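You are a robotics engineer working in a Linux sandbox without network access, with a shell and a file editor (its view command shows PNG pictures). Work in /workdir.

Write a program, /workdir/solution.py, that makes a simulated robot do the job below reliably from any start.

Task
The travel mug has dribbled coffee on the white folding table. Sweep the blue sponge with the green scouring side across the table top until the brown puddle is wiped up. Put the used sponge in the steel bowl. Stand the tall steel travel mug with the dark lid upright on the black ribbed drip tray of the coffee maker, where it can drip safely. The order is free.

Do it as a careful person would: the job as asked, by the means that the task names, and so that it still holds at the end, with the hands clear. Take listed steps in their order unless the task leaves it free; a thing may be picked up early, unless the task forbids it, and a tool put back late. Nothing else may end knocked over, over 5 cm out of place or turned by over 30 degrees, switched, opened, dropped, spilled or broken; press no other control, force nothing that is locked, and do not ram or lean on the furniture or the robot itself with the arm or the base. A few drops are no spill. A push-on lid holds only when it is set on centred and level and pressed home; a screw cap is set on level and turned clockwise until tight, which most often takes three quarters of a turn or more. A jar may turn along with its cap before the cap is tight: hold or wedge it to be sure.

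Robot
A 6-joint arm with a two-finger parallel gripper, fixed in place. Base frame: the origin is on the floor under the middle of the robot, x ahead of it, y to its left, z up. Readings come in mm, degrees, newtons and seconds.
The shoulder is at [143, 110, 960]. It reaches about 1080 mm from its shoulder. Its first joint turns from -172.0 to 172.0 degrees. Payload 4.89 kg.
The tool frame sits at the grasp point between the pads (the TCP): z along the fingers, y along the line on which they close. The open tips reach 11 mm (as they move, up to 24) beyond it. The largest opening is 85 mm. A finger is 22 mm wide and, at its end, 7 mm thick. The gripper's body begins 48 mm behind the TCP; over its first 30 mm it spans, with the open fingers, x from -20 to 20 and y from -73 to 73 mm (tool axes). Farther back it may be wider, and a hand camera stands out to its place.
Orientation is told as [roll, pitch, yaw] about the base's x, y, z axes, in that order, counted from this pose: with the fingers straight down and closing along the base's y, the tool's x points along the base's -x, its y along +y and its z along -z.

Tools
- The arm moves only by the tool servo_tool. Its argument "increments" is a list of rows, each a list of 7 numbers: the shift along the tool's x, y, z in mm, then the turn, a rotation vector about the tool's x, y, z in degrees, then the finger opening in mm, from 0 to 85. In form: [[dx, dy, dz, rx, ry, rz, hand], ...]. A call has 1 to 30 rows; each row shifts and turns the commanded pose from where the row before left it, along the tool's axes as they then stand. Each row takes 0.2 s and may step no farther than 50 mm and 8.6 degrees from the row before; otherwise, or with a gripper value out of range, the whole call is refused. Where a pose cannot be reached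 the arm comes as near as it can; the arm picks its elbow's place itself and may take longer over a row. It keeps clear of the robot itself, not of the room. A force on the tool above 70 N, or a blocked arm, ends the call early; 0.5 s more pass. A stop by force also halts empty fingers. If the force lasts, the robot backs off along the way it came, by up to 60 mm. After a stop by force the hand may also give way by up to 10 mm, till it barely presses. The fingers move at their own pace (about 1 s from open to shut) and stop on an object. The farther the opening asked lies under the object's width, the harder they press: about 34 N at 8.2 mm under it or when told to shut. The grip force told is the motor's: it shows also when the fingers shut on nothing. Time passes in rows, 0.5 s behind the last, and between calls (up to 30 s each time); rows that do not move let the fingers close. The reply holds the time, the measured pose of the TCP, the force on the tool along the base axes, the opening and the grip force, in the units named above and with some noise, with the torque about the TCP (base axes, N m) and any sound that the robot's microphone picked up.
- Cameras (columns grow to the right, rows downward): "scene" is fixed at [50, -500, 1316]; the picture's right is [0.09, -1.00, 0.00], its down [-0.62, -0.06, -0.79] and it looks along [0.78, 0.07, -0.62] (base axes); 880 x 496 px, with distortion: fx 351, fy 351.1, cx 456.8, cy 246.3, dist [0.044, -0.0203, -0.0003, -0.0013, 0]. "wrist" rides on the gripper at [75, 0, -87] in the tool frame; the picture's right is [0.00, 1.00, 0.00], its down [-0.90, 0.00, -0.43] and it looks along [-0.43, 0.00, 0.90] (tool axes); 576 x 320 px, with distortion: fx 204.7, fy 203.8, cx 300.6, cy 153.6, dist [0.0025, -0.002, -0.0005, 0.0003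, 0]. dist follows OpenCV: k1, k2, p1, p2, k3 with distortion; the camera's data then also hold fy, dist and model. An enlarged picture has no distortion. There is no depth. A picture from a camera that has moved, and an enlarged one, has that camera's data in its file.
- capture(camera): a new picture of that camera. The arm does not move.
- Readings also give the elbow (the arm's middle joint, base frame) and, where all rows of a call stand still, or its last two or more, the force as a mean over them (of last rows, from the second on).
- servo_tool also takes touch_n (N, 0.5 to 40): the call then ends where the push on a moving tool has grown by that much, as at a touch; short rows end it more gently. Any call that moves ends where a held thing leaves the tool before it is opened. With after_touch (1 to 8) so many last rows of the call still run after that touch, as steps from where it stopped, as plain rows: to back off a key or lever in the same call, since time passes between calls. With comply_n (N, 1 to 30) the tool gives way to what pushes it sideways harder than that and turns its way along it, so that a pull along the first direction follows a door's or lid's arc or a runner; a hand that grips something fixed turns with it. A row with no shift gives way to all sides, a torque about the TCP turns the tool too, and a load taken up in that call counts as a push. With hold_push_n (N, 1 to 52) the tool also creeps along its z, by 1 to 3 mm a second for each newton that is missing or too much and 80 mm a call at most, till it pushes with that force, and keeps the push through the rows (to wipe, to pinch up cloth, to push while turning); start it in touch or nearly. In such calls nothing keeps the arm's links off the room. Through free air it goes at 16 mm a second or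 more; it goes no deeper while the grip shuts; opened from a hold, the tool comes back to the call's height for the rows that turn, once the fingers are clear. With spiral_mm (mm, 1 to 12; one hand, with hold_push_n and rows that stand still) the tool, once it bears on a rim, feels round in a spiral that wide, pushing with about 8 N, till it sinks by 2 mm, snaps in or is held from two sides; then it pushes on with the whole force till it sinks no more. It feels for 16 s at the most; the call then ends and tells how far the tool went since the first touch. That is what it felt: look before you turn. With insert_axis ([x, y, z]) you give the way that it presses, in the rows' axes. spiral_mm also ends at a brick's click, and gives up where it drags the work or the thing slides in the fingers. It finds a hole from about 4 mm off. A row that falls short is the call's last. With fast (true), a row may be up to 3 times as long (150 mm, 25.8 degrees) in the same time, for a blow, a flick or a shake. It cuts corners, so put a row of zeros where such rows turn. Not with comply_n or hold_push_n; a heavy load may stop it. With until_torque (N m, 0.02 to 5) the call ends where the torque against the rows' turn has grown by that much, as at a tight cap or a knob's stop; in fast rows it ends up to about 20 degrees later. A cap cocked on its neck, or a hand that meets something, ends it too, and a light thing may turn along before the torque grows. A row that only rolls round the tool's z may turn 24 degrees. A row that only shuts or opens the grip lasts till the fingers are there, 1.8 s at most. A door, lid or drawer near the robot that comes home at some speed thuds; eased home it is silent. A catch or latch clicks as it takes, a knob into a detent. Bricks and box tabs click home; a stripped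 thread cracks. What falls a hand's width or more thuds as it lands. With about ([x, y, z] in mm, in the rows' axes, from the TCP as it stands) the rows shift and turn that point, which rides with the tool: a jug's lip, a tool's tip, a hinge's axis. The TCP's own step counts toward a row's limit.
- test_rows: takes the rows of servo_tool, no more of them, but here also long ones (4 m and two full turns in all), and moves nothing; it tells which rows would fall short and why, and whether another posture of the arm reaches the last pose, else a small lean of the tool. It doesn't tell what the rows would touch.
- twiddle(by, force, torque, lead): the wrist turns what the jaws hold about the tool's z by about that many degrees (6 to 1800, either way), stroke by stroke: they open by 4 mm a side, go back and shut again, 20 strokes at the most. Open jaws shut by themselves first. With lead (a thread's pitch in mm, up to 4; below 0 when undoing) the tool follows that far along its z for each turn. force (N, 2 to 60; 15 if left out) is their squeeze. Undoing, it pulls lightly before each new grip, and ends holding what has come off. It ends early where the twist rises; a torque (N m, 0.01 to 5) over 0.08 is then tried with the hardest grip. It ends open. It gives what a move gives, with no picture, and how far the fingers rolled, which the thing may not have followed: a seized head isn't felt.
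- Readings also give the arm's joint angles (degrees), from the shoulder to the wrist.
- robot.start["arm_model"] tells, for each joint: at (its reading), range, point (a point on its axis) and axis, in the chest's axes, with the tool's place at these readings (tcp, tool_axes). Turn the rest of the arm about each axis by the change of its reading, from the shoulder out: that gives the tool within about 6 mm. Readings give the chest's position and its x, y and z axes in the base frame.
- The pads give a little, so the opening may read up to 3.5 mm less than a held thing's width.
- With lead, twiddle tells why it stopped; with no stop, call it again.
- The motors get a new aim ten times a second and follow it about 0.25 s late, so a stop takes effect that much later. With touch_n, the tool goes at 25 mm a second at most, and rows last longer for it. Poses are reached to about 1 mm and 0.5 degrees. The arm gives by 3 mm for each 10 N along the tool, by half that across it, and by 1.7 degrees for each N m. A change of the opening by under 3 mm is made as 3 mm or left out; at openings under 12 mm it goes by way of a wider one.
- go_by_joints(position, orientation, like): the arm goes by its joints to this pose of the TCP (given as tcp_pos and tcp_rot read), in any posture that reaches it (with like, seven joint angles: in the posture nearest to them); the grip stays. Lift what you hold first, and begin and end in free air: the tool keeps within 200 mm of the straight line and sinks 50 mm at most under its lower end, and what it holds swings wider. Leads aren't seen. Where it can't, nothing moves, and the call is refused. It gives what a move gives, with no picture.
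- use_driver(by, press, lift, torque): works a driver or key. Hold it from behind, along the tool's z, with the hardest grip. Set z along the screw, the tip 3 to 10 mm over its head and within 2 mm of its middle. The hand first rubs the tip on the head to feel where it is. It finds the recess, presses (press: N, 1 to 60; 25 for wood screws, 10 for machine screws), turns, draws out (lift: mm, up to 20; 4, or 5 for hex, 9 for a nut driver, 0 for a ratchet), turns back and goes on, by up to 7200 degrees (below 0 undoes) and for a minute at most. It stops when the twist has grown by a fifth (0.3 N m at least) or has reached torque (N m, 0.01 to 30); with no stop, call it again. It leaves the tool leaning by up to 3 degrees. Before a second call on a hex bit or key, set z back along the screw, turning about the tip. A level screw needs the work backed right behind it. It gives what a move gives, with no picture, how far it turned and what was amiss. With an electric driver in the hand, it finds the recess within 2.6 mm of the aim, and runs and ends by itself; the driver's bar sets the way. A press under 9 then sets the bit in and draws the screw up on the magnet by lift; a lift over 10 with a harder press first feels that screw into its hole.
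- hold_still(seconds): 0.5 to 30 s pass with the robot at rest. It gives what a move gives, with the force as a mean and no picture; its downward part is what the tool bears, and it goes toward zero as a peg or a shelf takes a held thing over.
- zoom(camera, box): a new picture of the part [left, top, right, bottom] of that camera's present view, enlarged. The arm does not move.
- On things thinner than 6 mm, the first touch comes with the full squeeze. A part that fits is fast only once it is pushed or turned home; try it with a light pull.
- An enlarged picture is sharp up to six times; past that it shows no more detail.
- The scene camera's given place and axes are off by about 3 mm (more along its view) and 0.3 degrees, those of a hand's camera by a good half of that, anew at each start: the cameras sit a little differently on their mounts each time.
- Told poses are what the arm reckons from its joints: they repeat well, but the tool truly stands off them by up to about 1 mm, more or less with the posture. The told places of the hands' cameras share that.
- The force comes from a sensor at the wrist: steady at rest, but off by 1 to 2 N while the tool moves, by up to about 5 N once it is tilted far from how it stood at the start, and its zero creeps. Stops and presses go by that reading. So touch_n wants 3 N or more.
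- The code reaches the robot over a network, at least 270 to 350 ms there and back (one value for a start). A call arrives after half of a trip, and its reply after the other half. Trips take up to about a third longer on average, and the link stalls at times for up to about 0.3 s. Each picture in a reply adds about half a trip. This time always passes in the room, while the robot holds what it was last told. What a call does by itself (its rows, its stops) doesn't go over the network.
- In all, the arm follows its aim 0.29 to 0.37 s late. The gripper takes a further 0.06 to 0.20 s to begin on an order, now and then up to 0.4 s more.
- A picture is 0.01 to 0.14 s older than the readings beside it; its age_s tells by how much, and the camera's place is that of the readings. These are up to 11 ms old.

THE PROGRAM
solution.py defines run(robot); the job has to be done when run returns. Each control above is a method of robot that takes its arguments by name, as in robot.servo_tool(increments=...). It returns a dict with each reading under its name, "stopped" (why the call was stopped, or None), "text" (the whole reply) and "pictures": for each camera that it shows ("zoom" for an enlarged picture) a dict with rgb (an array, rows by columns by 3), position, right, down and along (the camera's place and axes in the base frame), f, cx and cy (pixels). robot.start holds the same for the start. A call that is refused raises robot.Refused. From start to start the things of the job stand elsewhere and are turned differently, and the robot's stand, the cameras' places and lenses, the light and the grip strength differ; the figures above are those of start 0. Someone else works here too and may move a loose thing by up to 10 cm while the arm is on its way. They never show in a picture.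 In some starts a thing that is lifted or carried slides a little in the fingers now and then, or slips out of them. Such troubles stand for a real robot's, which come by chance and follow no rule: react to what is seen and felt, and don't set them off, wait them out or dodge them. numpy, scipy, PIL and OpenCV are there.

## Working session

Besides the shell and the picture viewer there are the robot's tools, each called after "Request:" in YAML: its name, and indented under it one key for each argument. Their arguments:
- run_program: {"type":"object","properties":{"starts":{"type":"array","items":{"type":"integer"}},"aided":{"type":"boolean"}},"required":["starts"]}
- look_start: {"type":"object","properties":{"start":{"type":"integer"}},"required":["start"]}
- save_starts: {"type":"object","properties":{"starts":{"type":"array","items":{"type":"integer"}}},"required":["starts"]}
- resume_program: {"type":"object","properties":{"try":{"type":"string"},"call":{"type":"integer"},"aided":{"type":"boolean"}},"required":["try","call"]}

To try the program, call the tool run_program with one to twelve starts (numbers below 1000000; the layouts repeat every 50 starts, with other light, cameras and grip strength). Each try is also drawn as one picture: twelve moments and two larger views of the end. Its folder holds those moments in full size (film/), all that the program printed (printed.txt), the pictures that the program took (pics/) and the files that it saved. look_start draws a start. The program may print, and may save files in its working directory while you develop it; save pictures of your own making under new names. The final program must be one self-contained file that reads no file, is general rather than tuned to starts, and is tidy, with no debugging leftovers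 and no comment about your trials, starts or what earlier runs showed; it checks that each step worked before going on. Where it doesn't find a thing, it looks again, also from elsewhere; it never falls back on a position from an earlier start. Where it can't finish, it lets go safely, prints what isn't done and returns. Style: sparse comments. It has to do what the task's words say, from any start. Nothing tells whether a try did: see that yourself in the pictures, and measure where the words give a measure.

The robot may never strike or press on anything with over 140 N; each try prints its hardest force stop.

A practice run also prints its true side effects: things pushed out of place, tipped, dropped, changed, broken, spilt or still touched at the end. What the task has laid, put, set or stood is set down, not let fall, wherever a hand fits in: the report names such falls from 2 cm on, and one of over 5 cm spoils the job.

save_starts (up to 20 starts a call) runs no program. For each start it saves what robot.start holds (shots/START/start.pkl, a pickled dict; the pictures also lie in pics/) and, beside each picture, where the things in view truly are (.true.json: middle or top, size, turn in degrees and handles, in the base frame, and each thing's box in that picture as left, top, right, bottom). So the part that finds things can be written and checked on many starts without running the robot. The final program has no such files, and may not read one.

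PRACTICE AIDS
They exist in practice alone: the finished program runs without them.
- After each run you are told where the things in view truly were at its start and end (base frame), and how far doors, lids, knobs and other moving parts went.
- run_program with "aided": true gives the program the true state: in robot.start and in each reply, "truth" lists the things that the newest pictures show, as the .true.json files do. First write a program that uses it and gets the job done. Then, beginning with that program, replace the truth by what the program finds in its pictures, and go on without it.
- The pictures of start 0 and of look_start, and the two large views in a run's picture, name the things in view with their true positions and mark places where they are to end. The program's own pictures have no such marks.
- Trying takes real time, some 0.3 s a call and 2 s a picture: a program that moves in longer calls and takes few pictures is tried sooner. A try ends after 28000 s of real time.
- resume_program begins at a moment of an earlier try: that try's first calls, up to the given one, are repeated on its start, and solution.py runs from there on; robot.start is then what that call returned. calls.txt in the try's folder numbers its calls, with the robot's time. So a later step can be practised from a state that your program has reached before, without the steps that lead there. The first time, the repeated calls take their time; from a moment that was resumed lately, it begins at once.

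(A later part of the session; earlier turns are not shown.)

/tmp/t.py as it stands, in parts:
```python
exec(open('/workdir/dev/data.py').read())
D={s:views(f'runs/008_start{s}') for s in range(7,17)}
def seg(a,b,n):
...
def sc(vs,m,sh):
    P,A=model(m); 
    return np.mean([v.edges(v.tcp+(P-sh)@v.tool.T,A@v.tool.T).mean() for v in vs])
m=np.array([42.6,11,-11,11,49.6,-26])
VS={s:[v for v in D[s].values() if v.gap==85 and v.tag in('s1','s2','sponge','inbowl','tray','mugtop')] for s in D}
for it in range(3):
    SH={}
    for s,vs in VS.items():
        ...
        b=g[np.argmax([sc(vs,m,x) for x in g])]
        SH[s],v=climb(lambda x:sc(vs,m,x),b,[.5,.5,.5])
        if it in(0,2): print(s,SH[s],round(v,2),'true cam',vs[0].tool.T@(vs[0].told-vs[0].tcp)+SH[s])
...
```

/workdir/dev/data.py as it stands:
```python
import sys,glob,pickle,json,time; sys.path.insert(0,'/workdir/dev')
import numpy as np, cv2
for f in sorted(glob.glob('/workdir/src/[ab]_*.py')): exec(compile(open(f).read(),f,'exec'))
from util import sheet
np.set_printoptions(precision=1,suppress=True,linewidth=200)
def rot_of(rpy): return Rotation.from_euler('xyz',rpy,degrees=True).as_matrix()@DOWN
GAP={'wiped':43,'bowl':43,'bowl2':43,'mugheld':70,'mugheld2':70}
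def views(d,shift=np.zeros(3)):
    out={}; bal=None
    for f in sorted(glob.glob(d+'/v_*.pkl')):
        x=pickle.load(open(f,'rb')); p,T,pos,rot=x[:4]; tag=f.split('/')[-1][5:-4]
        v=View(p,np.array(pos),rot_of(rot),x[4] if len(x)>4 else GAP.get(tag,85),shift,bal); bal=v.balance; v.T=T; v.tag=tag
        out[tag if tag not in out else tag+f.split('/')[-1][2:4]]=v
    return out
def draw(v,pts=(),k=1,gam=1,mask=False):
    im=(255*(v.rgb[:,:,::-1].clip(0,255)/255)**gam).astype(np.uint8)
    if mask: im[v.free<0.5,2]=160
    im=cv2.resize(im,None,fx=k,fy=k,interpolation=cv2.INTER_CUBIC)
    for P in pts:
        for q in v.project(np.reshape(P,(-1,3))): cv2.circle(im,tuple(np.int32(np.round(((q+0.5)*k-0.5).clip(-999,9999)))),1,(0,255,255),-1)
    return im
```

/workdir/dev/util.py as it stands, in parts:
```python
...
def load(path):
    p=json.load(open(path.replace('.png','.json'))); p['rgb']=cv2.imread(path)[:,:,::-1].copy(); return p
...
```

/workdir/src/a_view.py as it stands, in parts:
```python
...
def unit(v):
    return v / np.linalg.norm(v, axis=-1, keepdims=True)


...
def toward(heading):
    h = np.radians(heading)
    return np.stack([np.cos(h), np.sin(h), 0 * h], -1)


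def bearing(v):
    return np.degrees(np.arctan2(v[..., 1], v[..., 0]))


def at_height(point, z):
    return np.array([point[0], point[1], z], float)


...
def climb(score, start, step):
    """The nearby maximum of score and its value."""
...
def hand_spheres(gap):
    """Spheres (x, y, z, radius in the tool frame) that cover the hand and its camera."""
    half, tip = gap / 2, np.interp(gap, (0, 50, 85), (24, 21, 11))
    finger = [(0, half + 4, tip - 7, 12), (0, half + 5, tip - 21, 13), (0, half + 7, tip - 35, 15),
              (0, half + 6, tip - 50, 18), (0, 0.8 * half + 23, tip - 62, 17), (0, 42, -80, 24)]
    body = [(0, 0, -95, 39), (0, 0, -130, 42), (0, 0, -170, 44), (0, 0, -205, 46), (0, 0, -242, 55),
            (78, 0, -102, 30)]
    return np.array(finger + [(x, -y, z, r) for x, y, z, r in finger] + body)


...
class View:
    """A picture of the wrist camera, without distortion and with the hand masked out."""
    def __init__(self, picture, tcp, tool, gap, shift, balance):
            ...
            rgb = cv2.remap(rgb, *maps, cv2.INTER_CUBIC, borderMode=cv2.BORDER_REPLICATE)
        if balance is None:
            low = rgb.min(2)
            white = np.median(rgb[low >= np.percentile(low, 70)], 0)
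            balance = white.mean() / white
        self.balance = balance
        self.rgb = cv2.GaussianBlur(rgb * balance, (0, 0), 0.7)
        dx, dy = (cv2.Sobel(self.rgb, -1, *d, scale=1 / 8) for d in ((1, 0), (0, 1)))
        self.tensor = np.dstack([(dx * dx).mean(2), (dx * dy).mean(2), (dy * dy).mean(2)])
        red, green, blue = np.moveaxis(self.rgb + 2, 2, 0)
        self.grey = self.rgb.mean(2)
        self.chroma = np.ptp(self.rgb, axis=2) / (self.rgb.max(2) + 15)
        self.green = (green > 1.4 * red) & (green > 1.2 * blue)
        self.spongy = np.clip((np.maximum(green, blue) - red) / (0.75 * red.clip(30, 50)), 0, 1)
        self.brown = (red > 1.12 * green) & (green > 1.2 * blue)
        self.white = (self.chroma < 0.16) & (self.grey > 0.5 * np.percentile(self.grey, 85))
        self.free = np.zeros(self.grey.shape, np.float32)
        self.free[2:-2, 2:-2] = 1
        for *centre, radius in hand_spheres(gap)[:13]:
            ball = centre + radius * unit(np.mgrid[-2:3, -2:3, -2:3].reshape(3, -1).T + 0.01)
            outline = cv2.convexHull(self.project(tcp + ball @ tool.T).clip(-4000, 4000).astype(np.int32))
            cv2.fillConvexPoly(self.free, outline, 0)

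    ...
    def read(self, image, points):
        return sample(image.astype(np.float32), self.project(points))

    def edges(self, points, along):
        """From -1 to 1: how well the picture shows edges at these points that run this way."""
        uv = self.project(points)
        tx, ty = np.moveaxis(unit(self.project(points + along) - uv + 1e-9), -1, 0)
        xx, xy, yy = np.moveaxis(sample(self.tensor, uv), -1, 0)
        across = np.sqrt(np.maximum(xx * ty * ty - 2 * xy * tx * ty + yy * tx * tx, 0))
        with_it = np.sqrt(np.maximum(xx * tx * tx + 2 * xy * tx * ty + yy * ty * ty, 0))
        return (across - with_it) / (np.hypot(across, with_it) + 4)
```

View /tmp/a.png

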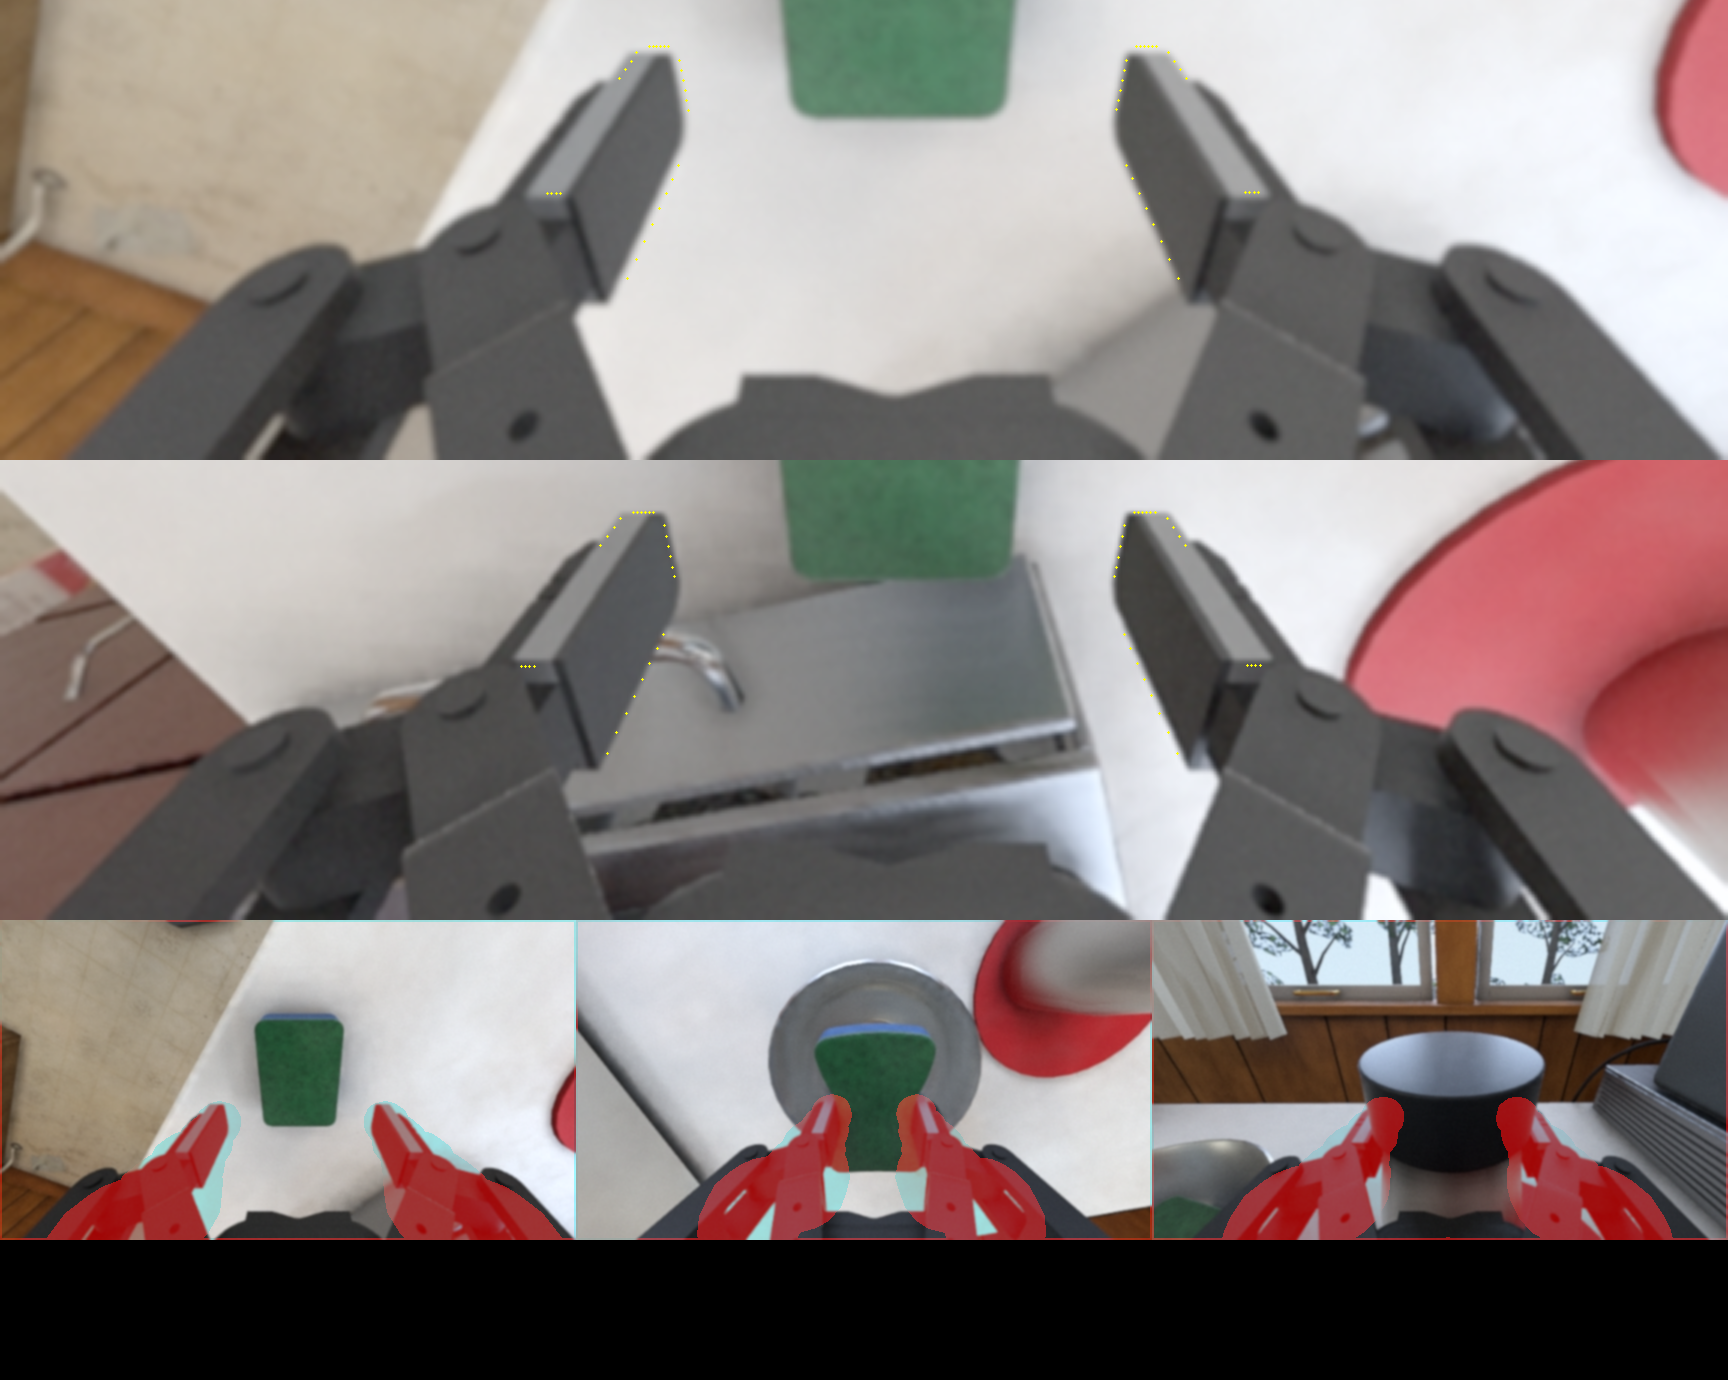

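```bash
cd /workdir; python - <<'E'
s=open('src/a_view.py').read()
s=s.replace("""        self.tensor = np.dstack([(dx * dx).mean(2), (dx * dy).mean(2), (dy * dy).mean(2)])
""","""        tensor = np.dstack([(dx * dx).mean(2), (dx * dy).mean(2), (dy * dy).mean(2)])
        ridge = cv2.blur(cv2.dilate(np.sqrt(tensor[..., 0] + tensor[..., 2]), np.ones((7, 7))), (3, 3))
        self.tensor = tensor / (ridge[..., None] + 2) ** 2
""")
s=s.replace("        return (across - with_it) / (np.hypot(across, with_it) + 4)\n","        return across - with_it\n")
s=s.replace("""(0, half + 6, tip - 50, 18), (0, 0.8 * half + 23, tip - 62, 17), (0, 42, -80, 24)]
    body = [(0, 0, -95, 39), """,
"""(0, half + 2, tip - 52, 18), (0, half + 17, tip - 62, 19), (0, 0.5 * half + 30, -75, 22)]
    body = [(0, 0, -92, 40), """)
s=s.replace("""        for *centre, radius in hand_spheres(gap)[:13]:
            ball = centre + radius * unit(np.mgrid[-2:3, -2:3, -2:3].reshape(3, -1).T + 0.01)
""","""        for *centre, radius in hand_spheres(gap)[:13]:
            ball = centre + 1.2 * radius * unit(np.mgrid[-2:3, -2:3, -2:3].reshape(3, -1).T + 0.01)
""")
open('src/a_view.py','w').write(s)
s=open('/tmp/t.py').read()
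s=s.replace("climb(lambda x:sc(vs,m,x),b","climb(lambda x:sc(vs,m,x)-0.001*x@x,b").replace("range(3):\n    SH","range(3):\n    SH")
s+="\npickle.dump(SH,open('/tmp/SH.pkl','wb'))"
open('/tmp/t.py','w').write(s)
E
python /tmp/t.py
```

```text
7 [ 1.6  0.9 -1. ] 0.33 true cam [ 77.3  -1.2 -87.4]
8 [ 0.8  0.6 -2.1] 0.32 true cam [ 76.9   0.1 -89.3]
9 [-1.2 -1.5 -1.3] 0.25 true cam [ 76.2  -2.1 -88. ]
10 [0.7 0.3 0.9] 0.29 true cam [ 75.    0.5 -84.7]
11 [-2.4  0.1  2.7] 0.4 true cam [ 73.   -0.5 -83.7]
12 [-0.9  1.9  3. ] 0.33 true cam [ 75.1   2.4 -83.8]
13 [ 1.9 -1.3  1. ] 0.36 true cam [ 77.6  -2.5 -85.9]
14 [1.3 2.2 2.9] 0.33 true cam [ 77.5   2.9 -83.7]
15 [ 1.5 -1.  -3.1] 0.31 true cam [ 76.6  -2.2 -89.3]
16 [ 2.1  2.2 -2. ] 0.23 true cam [ 76.9   3.  -87.8]
mean [0.5 0.4 0.1]
[ 42.6  11.  -10.5  11.   49.3 -25.6] 0.3336650165273086
mean [0.5 0.3 0. ]
[ 42.6  11.  -10.3  11.   49.5 -25.3] 0.3407121850908369
7 [ 1.8  0.9 -0.7] 0.34 true cam [ 77.5  -1.2 -87.1]
8 [ 1.1  0.6 -2. ] 0.32 true cam [ 77.3   0.1 -89.2]
9 [ 1.3 -2.6 -2.7] 0.27 true cam [ 78.7  -3.2 -89.5]
10 [0.9 0.3 1. ] 0.31 true cam [ 75.1   0.5 -84.6]
11 [-2.2  0.   2.8] 0.46 true cam [ 73.2  -0.5 -83.6]
12 [-2.3  0.8  2.3] 0.32 true cam [ 73.7   1.4 -84.4]
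13 [ 2.3 -1.4  1.2] 0.38 true cam [ 78.1  -2.6 -85.7]
14 [1.6 2.2 2.9] 0.33 true cam [ 77.8   2.9 -83.6]
15 [ 2.  -1.  -4.3] 0.35 true cam [ 77.1  -2.2 -90.5]
16 [ 2.3  2.2 -2. ] 0.28 true cam [ 77.1   3.  -87.8]
mean [ 0.9  0.2 -0.2]
[ 42.6  11.  -10.2  11.   49.6 -25.3] 0.34777734901926016
```

View /tmp/a.png

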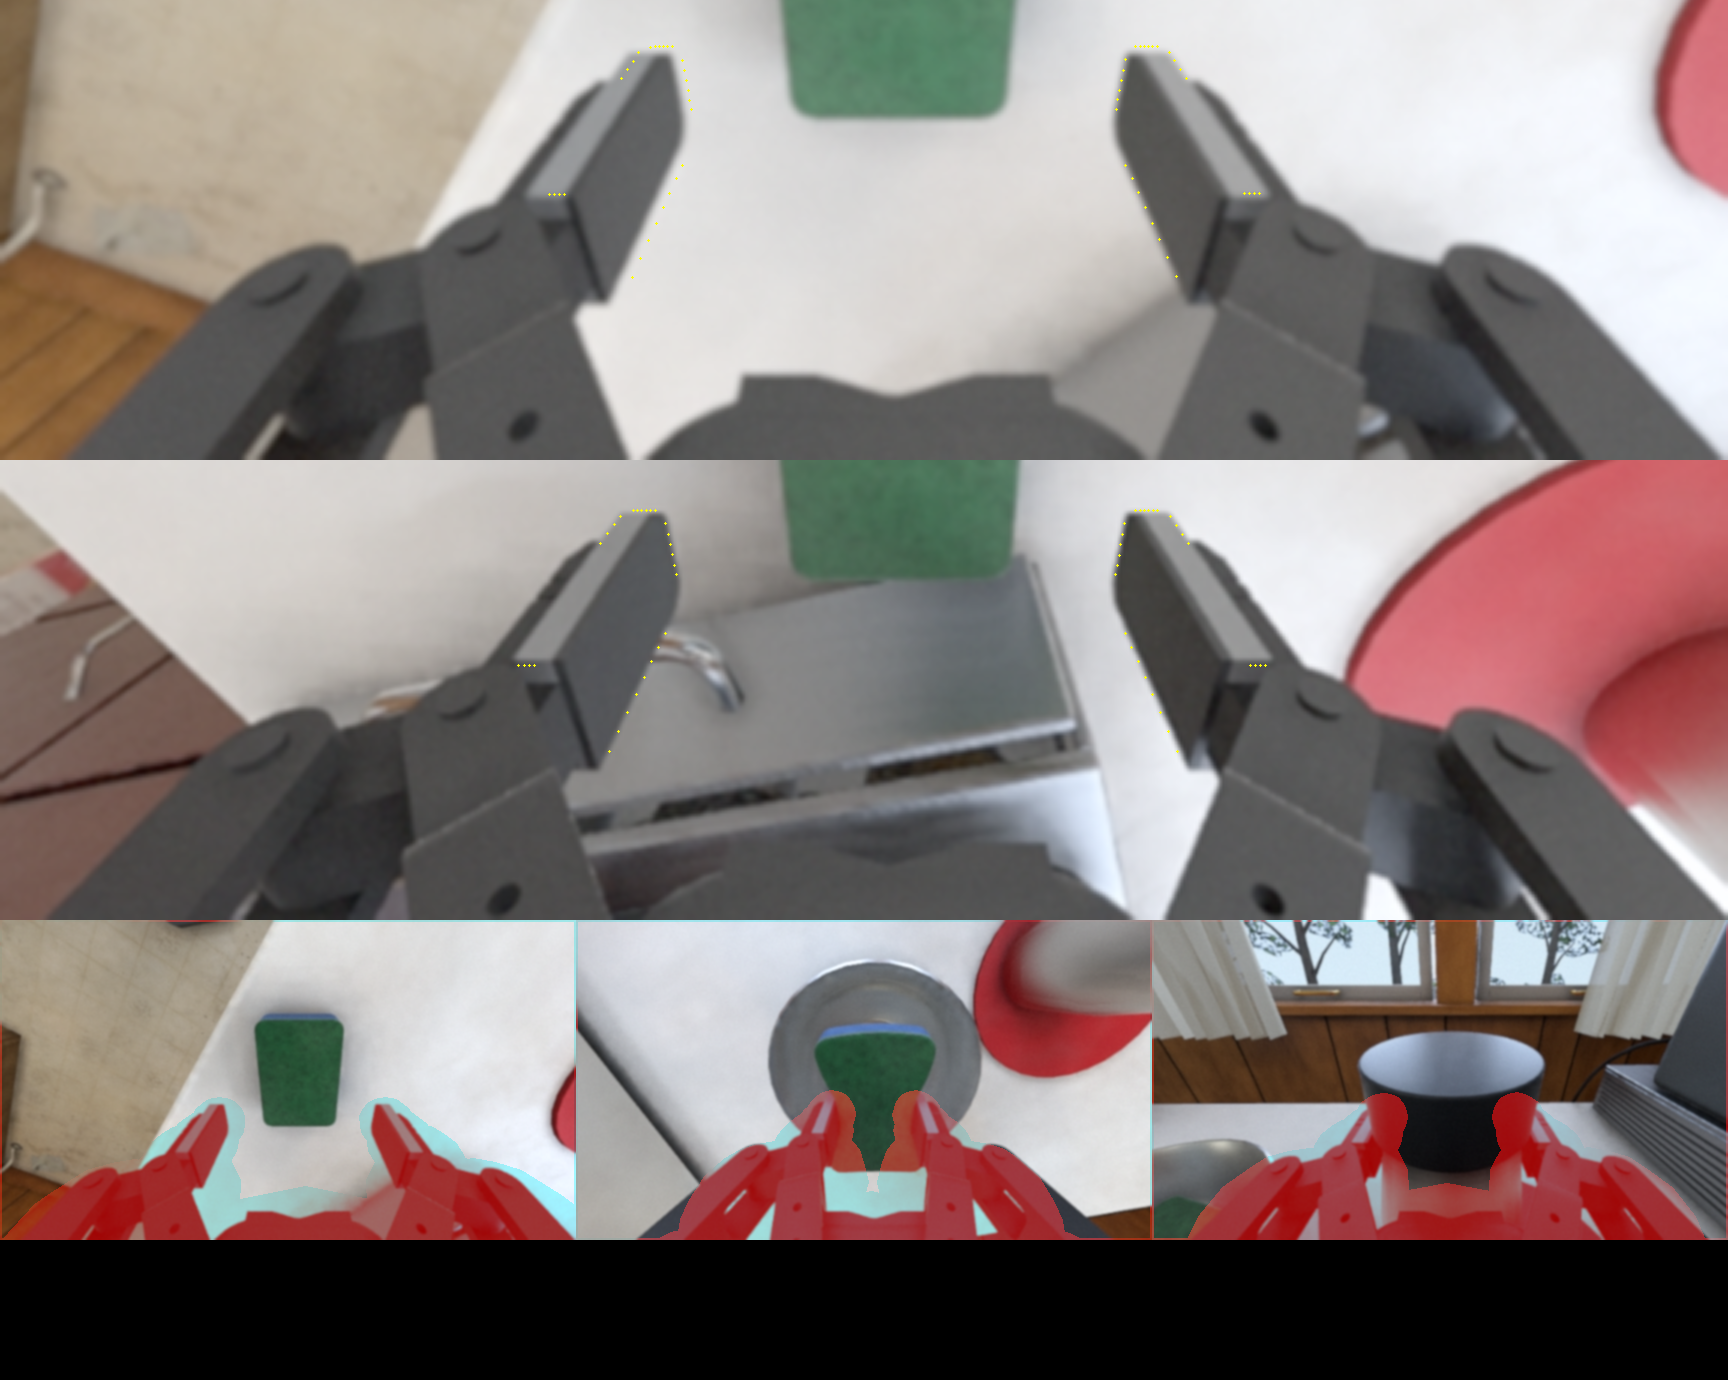

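```bash
cd /workdir; cat > /tmp/u.py <<'E'
exec(open('/workdir/dev/data.py').read())
np.set_printoptions(precision=2,suppress=True,linewidth=200)
for s in (0,1,2,3,7,8,12,20,25):
    st=pickle.load(open(f'shots/{s}/start.pkl','rb')); p=st['pictures']['wrist']; R=rot_of(st['tcp_rot'])
    print(s,R.T@(np.array(p['position'])-st['tcp_pos']),p['f'],p['cx'],p['cy'],np.array(p['along'])@R,p['dist'],st['tcp_pos'],st['joint angles'])
E
python /tmp/u.py; head -c 1500 runs/008_start7/calls.txt; head -40 runs/008_start7/log.txt | cut -c1-200
```

```text
0 [ 74.1  -0.1 -86.8] 204.7 300.6 153.6 [-0.43 -0.    0.9 ] [ 0. -0. -0.  0.  0.] [431.1, -110.6, 1077.0] [-36.8, -17.2, 0.0, 114.1, 96.9, 90.0, -36.8]
1 [ 75.6   -0.47 -86.7 ] 204.7 300.6 153.6 [-0.43  0.    0.9 ] [ 0. -0. -0.  0.  0.] [472.2, -185.1, 1083.7] [-41.4, -7.6, 0.0, 105.7, 98.1, 90.0, -41.5]
2 [ 73.75  -0.42 -86.57] 204.7 300.6 153.6 [-0.43 -0.    0.9 ] [ 0. -0. -0.  0.  0.] [467.8, -216.9, 1073.6] [-44.8, -5.9, 0.0, 105.8, 99.9, 90.2, -44.9]
3 [ 73.85  -0.37 -86.33] 204.7 300.6 153.6 [-0.43  0.    0.9 ] [ 0. -0. -0.  0.  0.] [356.1, -452.6, 1111.9] [-71.2, 4.4, 0.0, 89.9, 94.4, 89.9, -71.3]
7 [ 76.1   -1.05 -86.5 ] 204.7 300.6 153.6 [-0.43  0.    0.9 ] [ 0. -0. -0.  0.  0.] [176.8, -532.0, 1147.4] [-91.9, 4.8, 0.0, 84.3, 89.2, 90.0, -91.9]
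8 [ 76.2    0.05 -86.8 ] 204.7 300.6 153.6 [-0.43  0.    0.9 ] [ 0. -0. -0.  0.  0.] [580.4, -220.1, 1122.3] [-36.6, 7.7, 0.0, 84.8, 92.5, 90.0, -36.7]
12 [ 75.1   0.9 -86.5] 204.7 300.6 153.6 [-0.43  0.    0.9 ] [ 0. -0. -0.  0.  0.] [466.6, -374.6, 1089.8] [-56.7, 6.5, 0.0, 90.9, 97.3, 90.0, -56.7]
20 [ 76.3  -1.  -86.1] 204.7 300.6 153.6 [-0.43 -0.    0.9 ] [ 0. -0. -0.  0.  0.] [555.0, 77.0, 1132.6] [-6.7, -1.3, 0.0, 92.8, 91.5, 90.0, -6.7]
25 [ 74.4   -1.07 -86.5 ] 204.7 300.6 153.6 [-0.43  0.    0.9 ] [ 0. -0. -0.  0.  0.] [377.1, -417.1, 1071.2] [-67.6, 2.8, 0.0, 97.7, 100.5, 90.0, -67.7]
1 3.7 s servo_tool
2 4.0 s capture
3 6.7 s servo_tool
4 7.0 s capture
5 7.5 s zoom
6 9.7 s servo_tool
7 11.3 s servo_tool
8 11.6 s capture
9 13.5 s servo_tool
10 15.6 s servo_tool
11 17.7 s servo_tool
12 22.5 s servo_tool
13 24.3 s servo_tool
14 26.9 s servo_tool
15 28.3 s servo_tool
16 30.9 s servo_tool
17 32.4 s servo_tool
18 35.0 s servo_tool
19 37.9 s servo_tool
20 38.2 s zoom
21 41.4 s servo_tool
22 43.4 s servo_tool
23 43.7 s capture
24 45.4 s servo_tool
25 45.7 s capture
26 47.8 s servo_tool
27 50.0 s servo_tool
28 51.9 s servo_tool
29 53.6 s servo_tool
30 55.2 s servo_tool
31 55.5 s capture
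32 60.9 s servo_tool
33 65.2 s go_by_joints
34 67.8 s servo_tool
35 68.1 s capture
36 71.5 s servo_tool
37 73.7 s servo_tool
38 74.0 s capture
39 75.7 s servo_tool
40 76.0 s capture
41 77.6 s servo_tool
42 77.9 s capture
43 82.2 s servo_tool
44 84.2 s servo_tool
45 84.5 s capture
46 86.2 s servo_tool
47 88.9 s servo_tool
48 91.3 s servo_tool
49 93.2 s servo_tool
50 95.7 s servo_tool
51 101.1 s servo_tool
52 101.5 s capture
53 103.7 s servo_tool
54 105.6 s servo_tool
55 108.2 s servo_tool
56 108.5 s capture
    ## sponge [ 301. -520.  736.] rel [-124.2   12.7  411.4] None 752.0
    ## steel bowl [ 781. -429.  760.] rel [-604.2  103.7  387.2] 0 None
    ## travel mug [ 693. -594.  806.] rel [-516.2  -61.4  341.5] 0 None
go [ 549.4 -228.2 1100. ] err [0.1 0.2 0.9] [-0.2  0.1  0.1] q [-41  -4   0 106 120  86 -10] F [-1.5, -1.0, 0.0] gap 85.3 0.0 t 3.7 
go [ 310. -433. 1080.] err [-0.  -0.1  0.1] [-0.1 -0.3  0.1] q [-79 -10   0 114 121  83 -23] F [-0.7, 0.3, -0.2] gap 85.3 0.0 t 6.7 
go [ 265.6 -484.6  900. ] err [-0.9 -0.8 -0.4] [0.3 0.1 0.2] q [-82  13   0 113 126  90  17] F [-0.4, 0.4, 0.1] gap 85.3 0.1 t 9.7 
go [ 301. -520.  810.] err [1.  0.3 0. ] [0.1 0.  0.1] q [-78  27   0 110 137  90  20] F [-0.5, -0.1, 0.1] gap 85.3 0.0 t 11.3 
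go [ 301. -520.  754.] err [-0.2 -0.3  0.2] [-0.1 -0.1  0. ] q [-79  33   0 112 145  90  20] F [-1.2, -0.3, -0.2] gap 85.3 0.0 t 13.5 
go [ 300.8 -520.3  754.2] err [-0.4  0.2  2.1] [-0.1 -0.2 -0. ] q [-79  33   0 112 145  90  20] F [0.0, -0.3, 4.7] gap 44.3 7.4 t 15.6 
go [ 301. -520.  790.] err [-0.6  0.  -1.6] [-0.   0.4  0. ] q [-79  29   0 111 140  90  20] F [-0.1, -0.2, -0.5] gap 43.5 4.6 t 17.7 
    ## sponge [ 301. -520.  763.] rel [ 0.1  0.5 25.4] None 781.0
go [ 541.1 -285.9  800. ] err [-0.3  1.3 -1. ] [ 0.1  0.1 -0.3] q [-44  26   0 113 140  90 -90] F [-0.6, -0.2, -0.9] gap 43.5 5.2 t 22.5 
    ## sponge [ 541. -284.  773.] rel [-0.6  0.3 26. ] None 792.0
go [ 548.2 -278.8  750. ] err [ 0.5 -1.1  3.1] [0.1 0.1 0.1] q [-44  32   0 114 146  90 -89] F [-2.4, -1.2, 9.4] gap 44.8 7.5 t 24.3 
    ## sponge [ 547. -280.  735.] rel [ 1.2  1.2 18.1] None 752.0
go [ 654.3 -384.9  753.6] err [-0.8  1.7 -1.1] [-0.2 -0.1  0. ] q [-44  46   0  87 132  90 -89] F [-3.3, 2.5, 7.1] gap 44.3 7.2 t 26.9 
    ## sponge [ 652. -381.  736.] rel [-0.5  2.6 16.5] None 753.0
    ## steel bowl [ 787. -430.  760.] rel [ -60.8 -127.7   -7.6] 0 None
go [ 640.1 -399.   753. ] err [1.7 0.5 0.6] [ 0.2 -0.2 -0.1] q [-45  45   0  87 132  90 -91] F [1.7, 3.2, 6.0] gap 44.3 7.5 t 28.3 
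    ## sponge [ 643. -396.  736.] rel [-2.6  1.  17.6] None 753.0
go [ 534.1 -293.   754.1] err [-0.3 -2.  -0.4] [0.4 0.2 0.1] q [-46  32   0 115 147  90 -91] F [1.9, -2.9, 5.6] gap 44.3 7.6 t 30.9 
    ## sponge [ 536. -296.  736.] rel [-0.9 -2.1 17.7] None 753.0
go [ 562.4 -264.7  754.2] err [-1.7  0.5 -0.1] [-0.4  0.3 -0. ] q [-41  32   0 113 146  90 -87] F [-3.2, -2.9, 5.6] gap 44.3 6.9 t 32.4 
    ## sponge [ 560. -266.  736.] rel [ 1.6 -0.7 18.1] None 753.0
go [ 668.4 -370.7  754.6] err [-0.8  1.7 -0.7] [-0.2 -0.3  0. ] q [-42  46   0  86 132  90 -87] F [-3.1, 2.1, 6.0] gap 44.3 7.7 t 35.0 
    ## sponge [ 666. -367.  736.] rel [-0.3  2.5 17.9] None 753.0
    ## steel bowl [ 793. -434.  760.] rel [ -42.2 -134.8   -6.2] 0 None
go [ 657.8 -282.3  920. ] err [ 0.7 -0.6 -1.9] [ 0.2  0.2 -0.2] q [-37  28   0  89 117  90 -82] F [-0.3, 0.0, -1.1] gap 43.5 5.3 t 37.9 
    ## sponge [ 659. -283.  892.] rel [-0.4 -0.3 26.1] None 911.0
dip 85
go [ 597.7 -342.5  900. ] err [ 0.3 -0.6 -0.7] [ 0.  -0.2  0.1] q [ -45   26    0   95  120   90 -164] F [-0.5, -0.2, 0.2] gap 43.5 5.2 t 41.4 
    ## sponge [ 598. -343.  874.] rel [ 0.  -0.  25.3] None 892.0
go [ 739.  -338.1  900. ] err [0.3 0.7 0.2] [ 0.1 -0.2  0.2] q [ -36   39    0   74  118   92 -155] F [-0.8, -0.5, -0.5] gap 43.5 5.5 t 43.4 
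    ## sponge [ 740. -339.  874.] rel [-0.5  0.2 26.3] None 894.0
go [ 790.4 -429.4  859.8] err [-0.4 -0.6  0.9] [-0.  -0.1  0.1] q [ -39   54    0   53  112   92 -158] F [-0.7, -0.5, -1.0] gap 43.5 5.6 t 45.4 
    ## sponge [ 791. -432.  835.] rel [ 0.1  0.1 25.8] None 854.0
go [ 793.4 -434.8  790. ] err [ 0.3 -0.  -0.5] [ 0.1  0.2 -0. ] q [ -39   59    0   54  118   92 -158] F [-0.8, -0.8, -0.1] gap 43.5 4.6 t 47.8 
    ## sponge [ 795. -437.  764.] rel [ 0.4  0.  25.6] None 784.0
go [ 795.4 -438.2  745.2] err [-1.   1.7 27.6] [0. 0. 0.] q [ -39   60    0   54  119   92 -158] F [-0.8, 0.1, 1.6] gap 43.5 5.6 t 50.0 stopped in row 7: the force on the tool changed by as much as wa
    ## sponge [ 795. -438.  750.] rel [-0.4  0.3 22.9] None 771.0
```

```bash
cd /workdir; python - <<'E'
s=open('dev/data.py').read()
s=s.replace("""        v=View(p,np.array(pos),rot_of(rot),""","""        pos=np.array(pos); R=rot_of(rot)
        if len(x)==4:
            st=pickle.load(open('/workdir/shots/%s/start.pkl'%d.split('start')[-1],'rb')); w=st['pictures']['wrist']; Rs=rot_of(st['tcp_rot'])
            ax=lambda p:np.array([p[k] for k in('right','down','along')])
            R=ax(p).T@ax(w)@Rs; pos=p['position']-R@Rs.T@(w['position']-np.array(st['tcp_pos']))
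        v=View(p,pos,R,""")
open('dev/data.py','w').write(s)
E
sed -i "s/('s1','s2','sponge','inbowl','tray','mugtop')/('s1','s2','sponge')/" /tmp/t.py; python /tmp/t.py
cat > /tmp/u.py <<'E'
exec(open('/workdir/dev/data.py').read())
SH=pickle.load(open('/tmp/SH.pkl','rb'))
D={s:views(f'runs/008_start{s}',SH[s]) for s in SH}
def ring(c,r,z,a):
    return c+r*toward(a)+z*UP,toward(a+90)
def sc_ring(v,c,r,z,a): return v.edges(*ring(c,r,z,a)).mean()
def foot(v): 
    t=v.T['travel mug']; return at_height(t['centre'],t['foot_top_z'][0])
VS=[D[s][t] for s in D for t in('mugtop','mug10','mug0')]
full=np.arange(0,360,10.)
print('lid top',climb(lambda x:np.mean([sc_ring(v,foot(v),x[0],x[1],full) for v in VS]),[37,160],[1,1]))
print('lid low',climb(lambda x:np.mean([sc_ring(v,foot(v),x[0],x[1],135+np.arange(-60,61,10.)) for v in VS]),[37,132],[1,1]))
print('foot',climb(lambda x:np.mean([sc_ring(v,foot(v),x[0],x[1],135+np.arange(-70,71,10.)) for v in VS]),[37,2],[1,1]))
for z in range(10,160,10):
    out=[]
    for r in np.arange(32,45,.5):
        t=0
        for v in VS[1::3]+VS[2::3]:
            c=foot(v); d=v.eye-c; a=bearing(d)+np.degrees(np.arccos(r/np.hypot(*d[:2])))*np.array([1,-1])
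            t+=v.edges(c+r*toward(a)+z*UP,UP).mean()
        out.append(t/20)
    print(z,32+.5*np.argmax(out),round(max(out),2),end='; ')
print()
VS=[D[s][t] for s in D for t in('s1','bowl2','inbowl')]
for tg in('s1','s2','bowl','bowl2','inbowl'):
    print(tg,climb(lambda x:np.mean([sc_ring(D[s][tg],at_height(D[s][tg].T['steel bowl']['centre'],720),x[0],x[1],full) for s in D]),[82,81],[1,1]))
for s in D:
    for tg in('bowl2','inbowl'):
        v=D[s][tg]; b=at_height(v.T['steel bowl']['centre'],720)
        print(s,tg,climb(lambda x:sc_ring(v,b+[x[0],x[1],0],x[2],80,full),[0,0,82],[1,1,1]),v.T['steel bowl']['size'],v.T['steel bowl']['yaw'],end='')
    print()
E
python /tmp/u.py
```

```text
7 [-1.7  1.9  0.7] 0.52 true cam [ 74.4   0.8 -85.8]
8 [-1.2  1.1 -1.3] 0.41 true cam [ 75.    1.2 -88.1]
9 [-1.2 -2.  -1.3] 0.51 true cam [ 75.4  -1.8 -87.6]
10 [-0.1 -0.3  2.5] 0.48 true cam [ 73.6   0.2 -83.6]
11 [-3.3  0.8  3.1] 0.48 true cam [ 71.9  -0.1 -83.6]
12 [-1.9  0.3  1.9] 0.52 true cam [ 73.2   1.2 -84.5]
13 [ 0.4 -0.6  0.3] 0.53 true cam [ 76.3  -1.2 -86.4]
14 [-0.1  0.2  2.6] 0.5 true cam [ 75.1   1.2 -83.8]
15 [ 1.2 -0.1 -4.6] 0.51 true cam [ 76.4  -1.  -91.2]
16 [ 2.7  0.1 -1.8] 0.48 true cam [ 76.4   0.7 -88.4]
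mean [-0.5  0.1  0.2]
[ 42.6  11.  -10.4  11.   49.3 -25.9] 0.534492135746007
mean [-0.5  0.1 -0. ]
[ 42.6  11.  -10.3  11.   49.3 -25.9] 0.5485674385566881
7 [-1.7  1.9  0.7] 0.56 true cam [ 74.4   0.8 -85.8]
8 [-1.2  1.1 -3.2] 0.54 true cam [ 75.    1.1 -90. ]
9 [-1.1 -2.  -1.3] 0.54 true cam [ 75.4  -1.8 -87.6]
10 [ 0.  -0.3  2.4] 0.53 true cam [ 73.7   0.2 -83.7]
11 [-3.   0.8  3.1] 0.52 true cam [ 72.2  -0.1 -83.6]
12 [-1.6  0.3  1.8] 0.55 true cam [ 73.5   1.2 -84.7]
13 [ 0.6 -0.6  0.4] 0.57 true cam [ 76.5  -1.1 -86.3]
14 [0.1 0.1 2.5] 0.55 true cam [ 75.3   1.2 -83.9]
15 [ 1.4 -0.1 -4.7] 0.53 true cam [ 76.6  -1.  -91.3]
16 [ 3.   0.1 -1.8] 0.51 true cam [ 76.7   0.8 -88.4]
mean [-0.4  0.1 -0. ]
[ 42.6  11.  -10.2  11.   49.4 -25.8] 0.5525327358106191
lid top (array([ 38. , 162.3]), np.float64(0.4455403672743102))
lid low (array([ 37.6, 131.4]), np.float64(0.387160194245736))
foot (array([45.4, -6.1]), np.float64(0.3011428365350676))
10 43.0 0.21; 20 42.5 0.27; 30 44.5 0.25; 40 42.0 0.18; 50 41.5 0.31; 60 41.5 0.29; 70 41.5 0.39; 80 40.0 0.34; 90 38.5 0.42; 100 37.5 0.42; 110 35.0 0.23; 120 34.5 0.29; 130 38.5 0.32; 140 38.5 0.41; 150 38.5 0.28; 
s1 (array([82.5, 78.7]), np.float64(0.6150698313038031))
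s2 (array([82.3, 80.6]), np.float64(0.43886576826523394))
bowl (array([82.1, 81.3]), np.float64(0.17277491293087838))
bowl2 (array([83.2, 81.6]), np.float64(0.24921250832275765))
inbowl (array([80.8, 85.5]), np.float64(0.2939213443852894))
7 bowl2 (array([-2.3, -0.3, 83.7]), np.float64(0.486083377675927)) [170.0, 162.0, 81.0] -48.07 inbowl (array([-0.2,  1.9, 81.6]), np.float64(0.40024417059868944)) [170.0, 162.0, 81.0] -48.0
8 bowl2 (array([-1.6,  2.4, 84.1]), np.float64(0.49033831802149336)) [170.0, 162.0, 81.0] 152.08 inbowl (array([ 0.1, -0. , 82. ]), np.float64(0.33257656678397507)) [170.0, 162.0, 81.0] 152.0
9 bowl2 (array([-3.3,  2.2, 83.4]), np.float64(0.5083289804837121)) [170.0, 162.0, 81.0] 56.09 inbowl (array([ 0.6,  0.8, 81.2]), np.float64(0.3462721483919192)) [170.0, 162.0, 81.0] 56.0
10 bowl2 (array([ 2.7,  0.4, 84.3]), np.float64(0.5193721160967125)) [170.0, 162.0, 81.0] -169.010 inbowl (array([ 1.4, -2.1, 82.2]), np.float64(0.38155564571565875)) [170.0, 162.0, 81.0] -169.0
11 bowl2 (array([-1. , -0.9, 83.8]), np.float64(0.505407569974987)) [170.0, 162.0, 81.0] 73.011 inbowl (array([ 1.1,  0.8, 82.3]), np.float64(0.40972803695224524)) [170.0, 162.0, 81.0] 73.0
12 bowl2 (array([-0.6,  2.5, 84.2]), np.float64(0.48487893665522513)) [170.0, 162.0, 81.0] 128.012 inbowl (array([-2.8, -0.5, 80.9]), np.float64(0.3877482212363286)) [170.0, 162.0, 81.0] 128.0
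13 bowl2 (array([ 0.1, -1. , 83.8]), np.float64(0.45968564871206385)) [170.0, 162.0, 81.0] 175.013 inbowl (array([ 0.1, -0.5, 84.1]), np.float64(0.4505626309218386)) [170.0, 162.0, 81.0] 175.0
14 bowl2 (array([-0.4,  0.1, 82.4]), np.float64(0.3141211429981121)) [170.0, 162.0, 81.0] 120.014 inbowl (array([ 3.3, -1.1, 84. ]), np.float64(0.44526466801131576)) [170.0, 162.0, 81.0] 120.0
15 bowl2 (array([-0.3, -0.6, 84.7]), np.float64(0.4679863372392228)) [170.0, 162.0, 81.0] 174.015 inbowl (array([ 0.6, -0.1, 82.5]), np.float64(0.3240447675136497)) [170.0, 162.0, 81.0] 174.0
16 bowl2 (array([ 3. , -0.3, 83.7]), np.float64(0.47198085448355864)) [170.0, 162.0, 81.0] 47.016 inbowl (array([ 1.2, -2.2, 81.9]), np.float64(0.4177262151789765)) [170.0, 162.0, 81.0] 47.0
```

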